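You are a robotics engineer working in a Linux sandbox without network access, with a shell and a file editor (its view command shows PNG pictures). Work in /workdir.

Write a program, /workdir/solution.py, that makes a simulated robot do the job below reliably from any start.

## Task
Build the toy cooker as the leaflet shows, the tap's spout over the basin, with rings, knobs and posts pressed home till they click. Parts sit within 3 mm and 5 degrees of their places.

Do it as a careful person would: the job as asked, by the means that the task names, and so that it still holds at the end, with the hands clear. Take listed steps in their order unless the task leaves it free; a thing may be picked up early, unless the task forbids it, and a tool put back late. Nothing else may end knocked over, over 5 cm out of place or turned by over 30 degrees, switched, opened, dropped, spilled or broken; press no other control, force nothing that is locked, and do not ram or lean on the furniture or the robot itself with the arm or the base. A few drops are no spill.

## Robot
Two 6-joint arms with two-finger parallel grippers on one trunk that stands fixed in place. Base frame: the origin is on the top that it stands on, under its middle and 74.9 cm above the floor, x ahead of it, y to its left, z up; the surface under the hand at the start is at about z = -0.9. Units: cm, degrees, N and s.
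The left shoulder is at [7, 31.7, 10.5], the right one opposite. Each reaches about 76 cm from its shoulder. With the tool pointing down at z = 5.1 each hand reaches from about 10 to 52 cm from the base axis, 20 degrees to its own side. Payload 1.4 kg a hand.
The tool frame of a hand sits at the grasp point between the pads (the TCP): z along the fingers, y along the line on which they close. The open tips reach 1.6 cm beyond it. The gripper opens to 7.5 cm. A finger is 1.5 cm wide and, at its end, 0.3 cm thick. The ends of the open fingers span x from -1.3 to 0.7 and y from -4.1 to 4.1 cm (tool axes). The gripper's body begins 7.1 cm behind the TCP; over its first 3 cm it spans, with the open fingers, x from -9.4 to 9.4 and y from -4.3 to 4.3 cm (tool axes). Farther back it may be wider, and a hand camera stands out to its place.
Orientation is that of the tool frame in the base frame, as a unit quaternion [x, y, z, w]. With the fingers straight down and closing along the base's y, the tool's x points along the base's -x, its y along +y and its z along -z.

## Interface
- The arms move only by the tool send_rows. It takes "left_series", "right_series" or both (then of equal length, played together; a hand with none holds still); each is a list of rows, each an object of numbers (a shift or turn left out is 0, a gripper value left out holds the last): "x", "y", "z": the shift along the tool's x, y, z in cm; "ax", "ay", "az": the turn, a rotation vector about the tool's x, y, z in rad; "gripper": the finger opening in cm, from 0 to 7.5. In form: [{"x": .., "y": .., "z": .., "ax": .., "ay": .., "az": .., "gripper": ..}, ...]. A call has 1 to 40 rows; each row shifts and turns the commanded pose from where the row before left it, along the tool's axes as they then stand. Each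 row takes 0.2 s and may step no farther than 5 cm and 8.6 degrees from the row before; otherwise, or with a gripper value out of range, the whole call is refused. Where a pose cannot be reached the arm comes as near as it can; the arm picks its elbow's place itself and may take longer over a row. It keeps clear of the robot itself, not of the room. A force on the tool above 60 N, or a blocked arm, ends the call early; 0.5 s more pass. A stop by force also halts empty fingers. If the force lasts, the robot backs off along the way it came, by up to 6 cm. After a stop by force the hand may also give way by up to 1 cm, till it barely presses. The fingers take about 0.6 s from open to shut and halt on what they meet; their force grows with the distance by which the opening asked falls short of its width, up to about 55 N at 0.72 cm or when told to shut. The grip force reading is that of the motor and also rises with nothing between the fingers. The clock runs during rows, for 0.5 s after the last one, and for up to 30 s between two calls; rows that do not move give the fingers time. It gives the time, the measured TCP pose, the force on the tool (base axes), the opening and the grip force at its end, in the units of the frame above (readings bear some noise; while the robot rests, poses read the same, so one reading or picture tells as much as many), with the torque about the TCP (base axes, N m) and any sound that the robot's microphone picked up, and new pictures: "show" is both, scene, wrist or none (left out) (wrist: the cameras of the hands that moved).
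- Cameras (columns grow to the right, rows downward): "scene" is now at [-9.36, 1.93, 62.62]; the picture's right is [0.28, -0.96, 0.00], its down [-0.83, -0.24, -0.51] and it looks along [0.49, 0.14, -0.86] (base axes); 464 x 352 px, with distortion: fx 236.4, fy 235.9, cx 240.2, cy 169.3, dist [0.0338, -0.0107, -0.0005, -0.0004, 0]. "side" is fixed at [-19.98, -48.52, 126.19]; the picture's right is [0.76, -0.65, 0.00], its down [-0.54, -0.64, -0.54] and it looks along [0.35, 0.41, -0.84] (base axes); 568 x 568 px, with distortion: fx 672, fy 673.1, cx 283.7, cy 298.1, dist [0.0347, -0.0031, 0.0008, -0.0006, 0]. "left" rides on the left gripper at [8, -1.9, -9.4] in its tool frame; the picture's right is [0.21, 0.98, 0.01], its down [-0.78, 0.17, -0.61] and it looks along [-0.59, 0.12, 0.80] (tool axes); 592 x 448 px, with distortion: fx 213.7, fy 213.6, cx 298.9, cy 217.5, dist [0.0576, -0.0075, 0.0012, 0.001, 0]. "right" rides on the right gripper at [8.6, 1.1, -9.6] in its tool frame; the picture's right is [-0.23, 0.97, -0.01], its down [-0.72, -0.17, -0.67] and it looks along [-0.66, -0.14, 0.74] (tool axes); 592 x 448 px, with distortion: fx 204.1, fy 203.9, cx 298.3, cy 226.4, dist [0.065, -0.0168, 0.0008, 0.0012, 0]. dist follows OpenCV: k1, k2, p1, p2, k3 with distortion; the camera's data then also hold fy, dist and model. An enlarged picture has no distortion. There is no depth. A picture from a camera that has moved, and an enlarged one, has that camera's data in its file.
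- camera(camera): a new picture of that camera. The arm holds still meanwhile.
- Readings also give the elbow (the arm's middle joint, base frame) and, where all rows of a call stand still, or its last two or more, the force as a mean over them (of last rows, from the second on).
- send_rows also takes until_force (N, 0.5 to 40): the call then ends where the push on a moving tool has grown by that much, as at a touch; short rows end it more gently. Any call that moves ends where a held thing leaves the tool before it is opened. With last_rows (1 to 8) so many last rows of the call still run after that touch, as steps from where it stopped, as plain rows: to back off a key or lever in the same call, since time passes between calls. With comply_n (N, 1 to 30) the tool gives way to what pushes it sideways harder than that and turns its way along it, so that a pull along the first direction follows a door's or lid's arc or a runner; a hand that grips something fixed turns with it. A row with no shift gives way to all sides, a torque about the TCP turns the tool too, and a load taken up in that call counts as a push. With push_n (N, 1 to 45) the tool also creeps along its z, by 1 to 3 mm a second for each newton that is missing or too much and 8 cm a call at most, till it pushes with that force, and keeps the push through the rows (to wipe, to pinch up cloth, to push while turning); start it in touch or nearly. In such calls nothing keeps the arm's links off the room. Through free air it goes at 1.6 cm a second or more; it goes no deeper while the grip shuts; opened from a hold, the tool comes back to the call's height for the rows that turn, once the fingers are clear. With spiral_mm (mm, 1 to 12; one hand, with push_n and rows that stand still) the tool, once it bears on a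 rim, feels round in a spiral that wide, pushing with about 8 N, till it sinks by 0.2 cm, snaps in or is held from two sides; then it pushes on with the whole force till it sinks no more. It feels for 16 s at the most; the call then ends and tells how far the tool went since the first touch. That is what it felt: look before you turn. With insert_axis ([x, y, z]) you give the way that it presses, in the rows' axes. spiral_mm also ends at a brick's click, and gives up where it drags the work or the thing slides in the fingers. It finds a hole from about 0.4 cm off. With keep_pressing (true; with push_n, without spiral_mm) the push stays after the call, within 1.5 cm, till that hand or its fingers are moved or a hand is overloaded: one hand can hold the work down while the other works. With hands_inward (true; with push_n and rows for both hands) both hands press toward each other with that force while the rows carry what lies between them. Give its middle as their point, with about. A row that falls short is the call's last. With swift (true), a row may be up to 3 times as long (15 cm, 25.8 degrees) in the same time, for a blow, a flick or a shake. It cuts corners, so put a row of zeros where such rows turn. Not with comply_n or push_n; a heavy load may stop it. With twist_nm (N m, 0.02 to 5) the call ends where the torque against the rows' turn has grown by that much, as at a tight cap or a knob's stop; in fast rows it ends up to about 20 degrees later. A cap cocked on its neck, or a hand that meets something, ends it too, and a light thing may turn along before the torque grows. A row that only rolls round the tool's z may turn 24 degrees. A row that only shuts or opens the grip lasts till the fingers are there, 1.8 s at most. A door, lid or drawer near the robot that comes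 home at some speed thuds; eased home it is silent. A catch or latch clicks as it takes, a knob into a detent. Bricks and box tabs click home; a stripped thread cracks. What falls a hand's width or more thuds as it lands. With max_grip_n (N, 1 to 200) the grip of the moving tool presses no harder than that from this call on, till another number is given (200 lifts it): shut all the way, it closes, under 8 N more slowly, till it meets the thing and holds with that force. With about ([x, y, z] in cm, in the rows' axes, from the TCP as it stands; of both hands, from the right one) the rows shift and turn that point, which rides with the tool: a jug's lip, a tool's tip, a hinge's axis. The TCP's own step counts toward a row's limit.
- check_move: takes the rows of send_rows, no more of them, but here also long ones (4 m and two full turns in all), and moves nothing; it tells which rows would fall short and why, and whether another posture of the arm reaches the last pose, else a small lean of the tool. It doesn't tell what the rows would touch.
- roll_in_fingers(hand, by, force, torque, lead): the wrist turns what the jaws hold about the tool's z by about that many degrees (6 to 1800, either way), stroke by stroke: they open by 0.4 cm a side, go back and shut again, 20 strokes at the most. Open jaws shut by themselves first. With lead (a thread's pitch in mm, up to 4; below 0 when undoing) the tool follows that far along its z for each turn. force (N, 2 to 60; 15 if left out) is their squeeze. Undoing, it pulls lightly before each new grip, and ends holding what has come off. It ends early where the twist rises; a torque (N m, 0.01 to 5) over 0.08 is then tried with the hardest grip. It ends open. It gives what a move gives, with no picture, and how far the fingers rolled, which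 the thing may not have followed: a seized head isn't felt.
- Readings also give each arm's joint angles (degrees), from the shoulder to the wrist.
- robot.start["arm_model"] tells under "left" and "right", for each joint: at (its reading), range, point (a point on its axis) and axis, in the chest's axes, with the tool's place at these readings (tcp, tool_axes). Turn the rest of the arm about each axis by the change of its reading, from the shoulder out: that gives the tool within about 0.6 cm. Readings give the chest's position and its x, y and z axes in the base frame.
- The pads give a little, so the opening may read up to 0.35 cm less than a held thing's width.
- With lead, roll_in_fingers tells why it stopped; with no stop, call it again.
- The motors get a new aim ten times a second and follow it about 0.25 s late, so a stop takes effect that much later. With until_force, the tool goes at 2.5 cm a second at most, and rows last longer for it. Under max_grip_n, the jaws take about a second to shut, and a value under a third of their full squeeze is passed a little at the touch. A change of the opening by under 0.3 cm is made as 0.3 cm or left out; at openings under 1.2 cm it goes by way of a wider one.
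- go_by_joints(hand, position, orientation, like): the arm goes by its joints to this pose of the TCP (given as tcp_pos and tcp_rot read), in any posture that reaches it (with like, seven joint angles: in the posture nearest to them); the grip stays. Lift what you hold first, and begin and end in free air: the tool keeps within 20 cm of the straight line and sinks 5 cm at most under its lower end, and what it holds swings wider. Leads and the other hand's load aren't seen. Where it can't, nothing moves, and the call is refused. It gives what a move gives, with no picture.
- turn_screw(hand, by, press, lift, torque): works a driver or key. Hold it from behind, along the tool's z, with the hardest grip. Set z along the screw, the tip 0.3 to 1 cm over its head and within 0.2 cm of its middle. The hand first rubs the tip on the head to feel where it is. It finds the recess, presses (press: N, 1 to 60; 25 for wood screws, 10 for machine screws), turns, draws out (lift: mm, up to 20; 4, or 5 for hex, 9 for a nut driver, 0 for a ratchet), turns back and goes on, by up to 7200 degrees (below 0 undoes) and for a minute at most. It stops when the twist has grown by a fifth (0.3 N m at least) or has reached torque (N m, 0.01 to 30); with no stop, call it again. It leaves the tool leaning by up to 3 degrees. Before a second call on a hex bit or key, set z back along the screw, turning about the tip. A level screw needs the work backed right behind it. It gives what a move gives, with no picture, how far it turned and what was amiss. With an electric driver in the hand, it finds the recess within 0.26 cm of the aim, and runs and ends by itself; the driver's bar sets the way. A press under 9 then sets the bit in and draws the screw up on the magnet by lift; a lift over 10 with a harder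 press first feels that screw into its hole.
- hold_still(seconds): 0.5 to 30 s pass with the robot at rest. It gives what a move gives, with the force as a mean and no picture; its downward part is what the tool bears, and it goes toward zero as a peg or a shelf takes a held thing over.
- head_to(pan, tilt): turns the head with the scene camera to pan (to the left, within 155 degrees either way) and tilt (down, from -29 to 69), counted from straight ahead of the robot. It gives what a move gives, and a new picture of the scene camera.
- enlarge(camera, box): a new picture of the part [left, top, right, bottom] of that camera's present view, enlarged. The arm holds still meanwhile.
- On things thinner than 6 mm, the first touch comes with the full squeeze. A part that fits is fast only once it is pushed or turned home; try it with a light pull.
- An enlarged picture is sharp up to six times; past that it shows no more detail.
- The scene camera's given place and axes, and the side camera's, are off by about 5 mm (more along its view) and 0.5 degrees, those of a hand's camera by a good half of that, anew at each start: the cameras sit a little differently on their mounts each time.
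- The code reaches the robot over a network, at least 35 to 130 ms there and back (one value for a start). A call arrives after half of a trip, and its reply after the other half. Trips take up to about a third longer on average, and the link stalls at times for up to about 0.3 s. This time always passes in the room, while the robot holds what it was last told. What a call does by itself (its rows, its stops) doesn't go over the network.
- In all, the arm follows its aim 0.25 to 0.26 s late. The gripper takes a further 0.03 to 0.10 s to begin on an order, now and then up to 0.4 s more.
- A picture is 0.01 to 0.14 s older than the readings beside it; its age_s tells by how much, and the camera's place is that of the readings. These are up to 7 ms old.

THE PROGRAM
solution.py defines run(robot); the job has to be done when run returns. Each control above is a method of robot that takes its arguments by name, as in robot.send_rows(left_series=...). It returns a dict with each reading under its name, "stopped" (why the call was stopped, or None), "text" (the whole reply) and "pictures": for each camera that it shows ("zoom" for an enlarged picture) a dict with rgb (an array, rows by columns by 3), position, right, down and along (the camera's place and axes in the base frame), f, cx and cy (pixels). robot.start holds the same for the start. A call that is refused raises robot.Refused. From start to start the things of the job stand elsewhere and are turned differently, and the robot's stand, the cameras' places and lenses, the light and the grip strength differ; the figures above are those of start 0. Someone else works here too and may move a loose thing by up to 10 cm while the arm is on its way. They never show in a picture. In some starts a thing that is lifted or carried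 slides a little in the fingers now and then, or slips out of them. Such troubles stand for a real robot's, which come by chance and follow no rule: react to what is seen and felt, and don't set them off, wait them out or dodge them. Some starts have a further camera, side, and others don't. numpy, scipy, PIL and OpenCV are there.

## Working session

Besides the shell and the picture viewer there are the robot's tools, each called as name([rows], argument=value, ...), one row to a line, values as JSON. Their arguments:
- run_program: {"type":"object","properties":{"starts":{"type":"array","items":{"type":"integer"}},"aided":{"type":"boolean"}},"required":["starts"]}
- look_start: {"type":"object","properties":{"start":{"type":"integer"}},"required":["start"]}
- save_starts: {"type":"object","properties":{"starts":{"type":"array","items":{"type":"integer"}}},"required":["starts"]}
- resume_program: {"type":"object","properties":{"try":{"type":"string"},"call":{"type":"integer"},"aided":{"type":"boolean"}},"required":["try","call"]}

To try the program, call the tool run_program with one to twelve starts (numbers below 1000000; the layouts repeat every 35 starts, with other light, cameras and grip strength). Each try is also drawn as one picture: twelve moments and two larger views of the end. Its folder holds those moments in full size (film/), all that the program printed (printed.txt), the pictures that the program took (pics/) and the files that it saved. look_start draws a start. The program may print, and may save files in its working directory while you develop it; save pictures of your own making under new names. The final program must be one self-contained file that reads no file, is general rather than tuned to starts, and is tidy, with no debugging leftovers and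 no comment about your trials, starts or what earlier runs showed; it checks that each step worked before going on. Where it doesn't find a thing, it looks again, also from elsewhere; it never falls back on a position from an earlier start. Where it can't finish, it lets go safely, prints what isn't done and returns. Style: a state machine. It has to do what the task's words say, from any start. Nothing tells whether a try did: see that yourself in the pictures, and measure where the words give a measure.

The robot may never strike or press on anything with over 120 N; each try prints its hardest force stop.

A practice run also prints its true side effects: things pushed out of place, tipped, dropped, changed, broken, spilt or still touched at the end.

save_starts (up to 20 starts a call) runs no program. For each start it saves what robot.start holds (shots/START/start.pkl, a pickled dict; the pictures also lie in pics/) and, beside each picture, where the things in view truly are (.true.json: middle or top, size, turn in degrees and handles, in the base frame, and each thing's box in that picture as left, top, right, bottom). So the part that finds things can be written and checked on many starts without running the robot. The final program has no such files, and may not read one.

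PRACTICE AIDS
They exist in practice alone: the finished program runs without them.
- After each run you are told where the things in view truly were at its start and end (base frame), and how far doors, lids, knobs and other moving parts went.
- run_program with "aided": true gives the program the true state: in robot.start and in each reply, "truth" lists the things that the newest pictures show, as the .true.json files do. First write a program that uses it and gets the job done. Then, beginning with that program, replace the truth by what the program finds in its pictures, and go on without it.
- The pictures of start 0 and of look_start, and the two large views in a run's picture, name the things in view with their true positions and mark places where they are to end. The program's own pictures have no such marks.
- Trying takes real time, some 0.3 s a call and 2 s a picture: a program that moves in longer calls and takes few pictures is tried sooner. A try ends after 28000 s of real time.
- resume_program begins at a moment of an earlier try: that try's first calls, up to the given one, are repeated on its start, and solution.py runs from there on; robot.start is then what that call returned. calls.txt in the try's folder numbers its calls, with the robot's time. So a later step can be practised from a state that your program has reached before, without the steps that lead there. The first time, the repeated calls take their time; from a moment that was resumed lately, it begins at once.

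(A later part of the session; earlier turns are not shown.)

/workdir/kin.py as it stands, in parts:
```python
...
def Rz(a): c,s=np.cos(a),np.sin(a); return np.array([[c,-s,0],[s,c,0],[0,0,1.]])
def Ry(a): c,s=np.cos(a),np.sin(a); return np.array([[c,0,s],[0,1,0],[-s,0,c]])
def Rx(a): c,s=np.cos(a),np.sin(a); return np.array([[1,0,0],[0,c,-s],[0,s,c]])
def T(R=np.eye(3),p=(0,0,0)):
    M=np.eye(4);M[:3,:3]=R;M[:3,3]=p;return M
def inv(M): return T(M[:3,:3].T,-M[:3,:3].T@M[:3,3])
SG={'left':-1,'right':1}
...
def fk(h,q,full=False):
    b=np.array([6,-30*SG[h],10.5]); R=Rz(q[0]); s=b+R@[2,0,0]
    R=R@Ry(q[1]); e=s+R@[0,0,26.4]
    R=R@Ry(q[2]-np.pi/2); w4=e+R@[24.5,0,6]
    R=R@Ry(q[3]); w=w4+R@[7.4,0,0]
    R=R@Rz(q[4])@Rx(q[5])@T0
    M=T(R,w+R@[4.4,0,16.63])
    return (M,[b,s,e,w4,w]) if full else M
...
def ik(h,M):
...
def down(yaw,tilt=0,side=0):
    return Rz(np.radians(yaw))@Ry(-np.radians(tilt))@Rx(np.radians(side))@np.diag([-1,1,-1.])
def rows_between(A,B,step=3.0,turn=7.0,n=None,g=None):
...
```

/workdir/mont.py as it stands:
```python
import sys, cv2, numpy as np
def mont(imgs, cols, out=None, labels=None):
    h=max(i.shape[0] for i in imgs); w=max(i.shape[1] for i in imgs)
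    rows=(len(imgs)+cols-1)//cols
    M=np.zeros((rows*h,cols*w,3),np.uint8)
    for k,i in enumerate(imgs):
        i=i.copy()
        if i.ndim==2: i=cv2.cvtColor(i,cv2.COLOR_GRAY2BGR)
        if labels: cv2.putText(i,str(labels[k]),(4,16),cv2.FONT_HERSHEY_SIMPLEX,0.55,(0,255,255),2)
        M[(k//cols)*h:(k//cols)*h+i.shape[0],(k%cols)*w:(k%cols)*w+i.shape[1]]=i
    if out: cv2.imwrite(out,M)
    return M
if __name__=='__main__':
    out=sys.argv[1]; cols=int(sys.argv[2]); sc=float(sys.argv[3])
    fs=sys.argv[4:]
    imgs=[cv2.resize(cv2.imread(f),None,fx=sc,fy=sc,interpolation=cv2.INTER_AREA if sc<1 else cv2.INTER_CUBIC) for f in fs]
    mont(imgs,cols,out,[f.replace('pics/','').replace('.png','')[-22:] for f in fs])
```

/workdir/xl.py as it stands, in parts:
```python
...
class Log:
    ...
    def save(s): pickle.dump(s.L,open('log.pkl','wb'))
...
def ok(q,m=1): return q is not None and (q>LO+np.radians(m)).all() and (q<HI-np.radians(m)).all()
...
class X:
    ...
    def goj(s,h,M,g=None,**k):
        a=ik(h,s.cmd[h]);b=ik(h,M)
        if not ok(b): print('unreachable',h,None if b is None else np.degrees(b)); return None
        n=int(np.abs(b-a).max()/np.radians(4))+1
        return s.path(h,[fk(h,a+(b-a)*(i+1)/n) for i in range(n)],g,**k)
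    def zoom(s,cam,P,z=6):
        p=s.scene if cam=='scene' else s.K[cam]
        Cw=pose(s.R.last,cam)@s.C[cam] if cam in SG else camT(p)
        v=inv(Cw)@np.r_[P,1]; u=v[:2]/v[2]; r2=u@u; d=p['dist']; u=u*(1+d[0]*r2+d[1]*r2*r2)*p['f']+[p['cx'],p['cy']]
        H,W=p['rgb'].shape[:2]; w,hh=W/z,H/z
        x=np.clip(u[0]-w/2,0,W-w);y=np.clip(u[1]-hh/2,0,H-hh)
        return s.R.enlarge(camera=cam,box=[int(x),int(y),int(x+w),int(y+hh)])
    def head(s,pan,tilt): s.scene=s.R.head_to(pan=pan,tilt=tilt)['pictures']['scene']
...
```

run_program(starts=[0])

```text
start 0: the program ran to its end; ended at 39 s after 21 calls; force stops 0; side effects: none; picture: runs/005_start0/film.png
truly, at the start (base frame, cm): toy cooker block middle [41.7, 24.0, 2.8], turned 86.0 degrees; toy sink basin middle [26.8, -19.2, 0.3], turned 91.0 degrees; toy tap middle [21.1, 40.3, -0.1], turned 12.0 degrees; tiled back board middle [42.4, 52.7, 4.7], turned 103.0 degrees; red toy plank middle [50.1, -8.7, -0.1], turned 90.0 degrees; toy hob ring middle [26.7, -9.4, -0.2], turned -127.0 degrees; toy hob ring middle [27.1, -1.8, -0.2], turned 95.0 degrees; red toy knob middle [23.4, 28.2, 0.1], turned -2.0 degrees; red toy knob middle [27.0, 8.3, 0.1], turned 84.0 degrees; blue toy knob middle [12.9, -22.3, 0.1], turned -171.0 degrees; grooved post middle [36.2, 59.6, 6.5], turned 103.0 degrees; grooved post middle [40.0, 43.7, 6.5], turned 103.0 degrees; parts rest middle [40.1, 52.1, 0.2], turned -77.0 degrees; pencil case middle [68.6, -28.1, 2.2], turned -87.0 degrees
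truly, at the end (base frame, cm): toy cooker block middle [41.7, 24.0, 2.8], turned 86.0 degrees; toy sink basin middle [26.8, -19.2, 0.3], turned 91.0 degrees; toy tap middle [21.1, 40.3, -0.1], turned 12.0 degrees; tiled back board middle [42.4, 52.7, 4.7], turned 103.0 degrees; red toy plank middle [50.1, -8.7, -0.1], turned 90.0 degrees; toy hob ring middle [26.7, -9.4, -0.2], turned -127.0 degrees; toy hob ring middle [27.1, -1.8, -0.2], turned 95.0 degrees; red toy knob middle [23.4, 28.2, 0.1], turned -2.0 degrees; red toy knob middle [27.0, 8.3, 0.1], turned 84.0 degrees; blue toy knob middle [12.9, -22.3, 0.1], turned -171.0 degrees; grooved post middle [36.2, 59.6, 6.5], turned 103.0 degrees; grooved post middle [40.0, 43.7, 6.5], turned 103.0 degrees; parts rest middle [40.1, 52.1, 0.2], turned -77.0 degrees; pencil case middle [68.6, -28.1, 2.2], turned -87.0 degrees; leaflet middle [69.3, 18.9, 12.4], turned -90.0 degrees; ball of twine middle [71.0, 71.6, 2.6], turned -68.0 degrees
2 right err [ 0.28 -0.1   0.07] [ 0.1 -0.  -0.2] [2.4, -1.7, 1.8] None 7.4
4 right err [0.07 0.03 0.27] [ 0.1 -0.  -0.2] [0.9, -0.9, 2.1] None 12.7
6 right err [0.06 0.04 0.13] [ 0.   0.2 -0.1] [0.6, -1.5, 0.4] None 13.9
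9 right err [0.01 0.09 0.13] [0.1 0.2 0.1] [0.8, -0.2, -0.5] None 16.6
10 right err [-0.06  0.11  0.1 ] [-0.  -0.1  0.3] [-4.2, -0.4, -3.1] None 21.6
11 left err [-0.1   0.02  0.02] [-0.1  0.1 -0.1] [-0.9, -0.2, -0.8] None 25.0
12 left err [-0.04  0.14  0.11] [ 0.1 -0.2  0.3] [1.3, -0.3, 1.4] None 26.3
14 left err [-0.    0.13  0.06] [-0.1 -0.1 -0.3] [0.3, -1.9, 0.0] None 31.0
16 left err [-0.03  0.05 -0.2 ] [-0.3  0.2  0.7] [-0.6, -0.1, -1.2] None 35.8
17 left err [-0.26  0.28 -0.09] [-0.1 -0.1 -0.1] [-2.5, -0.2, -1.9] None 38.6
unreachable left [ 25.57856143  30.24515888  50.23925151  92.37752442  24.022326
 -72.90086428]
unreachable left None
```

```bash
cd /workdir; python3 mont.py v/a.png 3 1.1 $(ls runs/005_start0/pics/*zoom.png)
```

```text
(no output)
```

View /workdir/v/a.png

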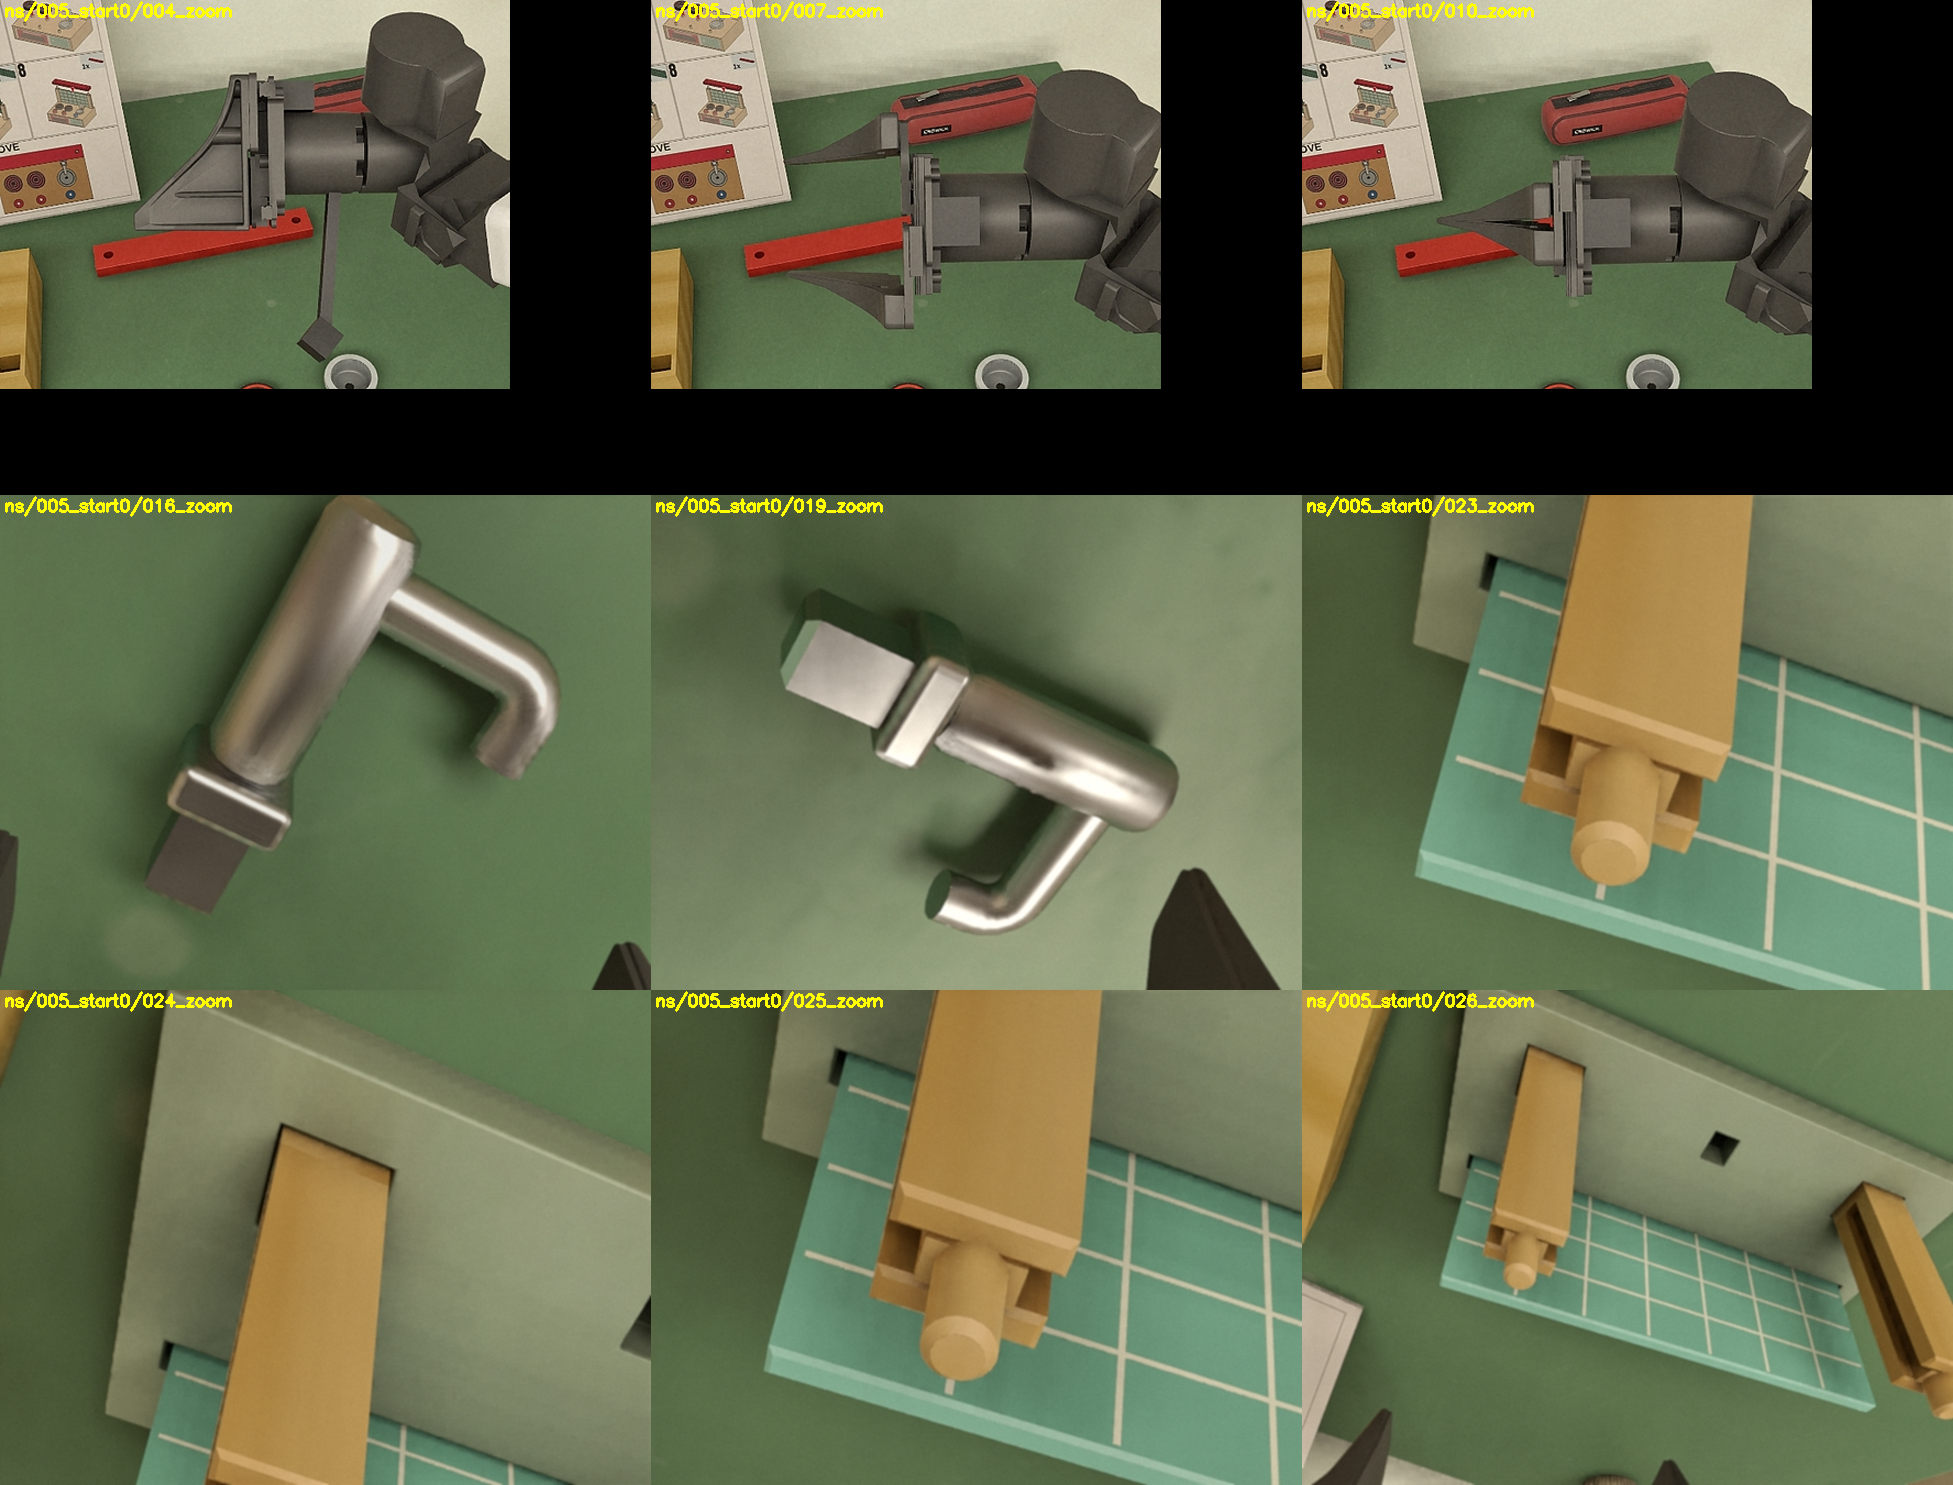

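```bash
cd /workdir
cat > exp3.py <<'E'
def run(robot):
    x=X(robot);R=x.R
    tr=robot.start['truth']
    b=[t for t in tr if t['name']=='toy cooker block'][0]
    c=np.array(b['centre']); top=b['foot_top_z'][1]-1
    rng=np.random.default_rng(1)
    try:
        park={h:fk(h,np.radians([-SG[h]*50,-10,85,70,0,0])) for h in SG}
        for h in SG:
            M=x.cmd[h].copy(); M[2,3]+=3; M[:3,:3]=M[:3,:3]@Ry(0.2); x.goj(h,M)
            x.goj(h,park[h])
        d=c-[-9,0,62]; x.head(float(np.degrees(np.arctan2(d[1],d[0]))),55)
        x.zoom('scene',c,3.5)
        for h in SG:
            k=0
            while k<14:
                base=np.array([6,-30*SG[h]]); az=np.degrees(np.arctan2(*(c[:2]-base)[::-1]))
                Rm=Rz(np.radians(az))@Ry(-np.radians(rng.uniform(-3,30)))@Rx(np.radians(rng.uniform(-25,25)))@down(rng.uniform(-100,100))
                P=np.r_[c[:2]+rng.uniform(-4,4,2),top+rng.uniform(7,11)]
                M=T(Rm,P); Cw=M@x.C[h]; v=inv(Cw)@np.r_[c,1]
                if not ok(ik(h,M),3) or Cw[2,3]<top+10 or v[1]/v[2]>-0.05 or abs(v[0]/v[2])>0.5: continue
                if k==0: x.goj(h,fk(h,np.radians([0,-10,85,70,0,0])))
                x.goj(h,M,show='wrist'); k+=1
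                if k%5==0: x.zoom(h,c+[0,0,3],2)
            x.goj(h,fk(h,np.radians([0,-10,85,70,0,0])))
            x.goj(h,park[h])
    finally:
        R.save()
E
cat kin.py xl.py exp3.py > solution.py; python3 -c "
from kin import *
print(fk('right',np.radians([0,-10,85,70,0,0])).round(2))"
```

```text
[[ -0.82   0.     0.57  35.71]
 [  0.     1.     0.   -30.  ]
 [ -0.57   0.    -0.82  26.43]
 [  0.     0.     0.     1.  ]]
```

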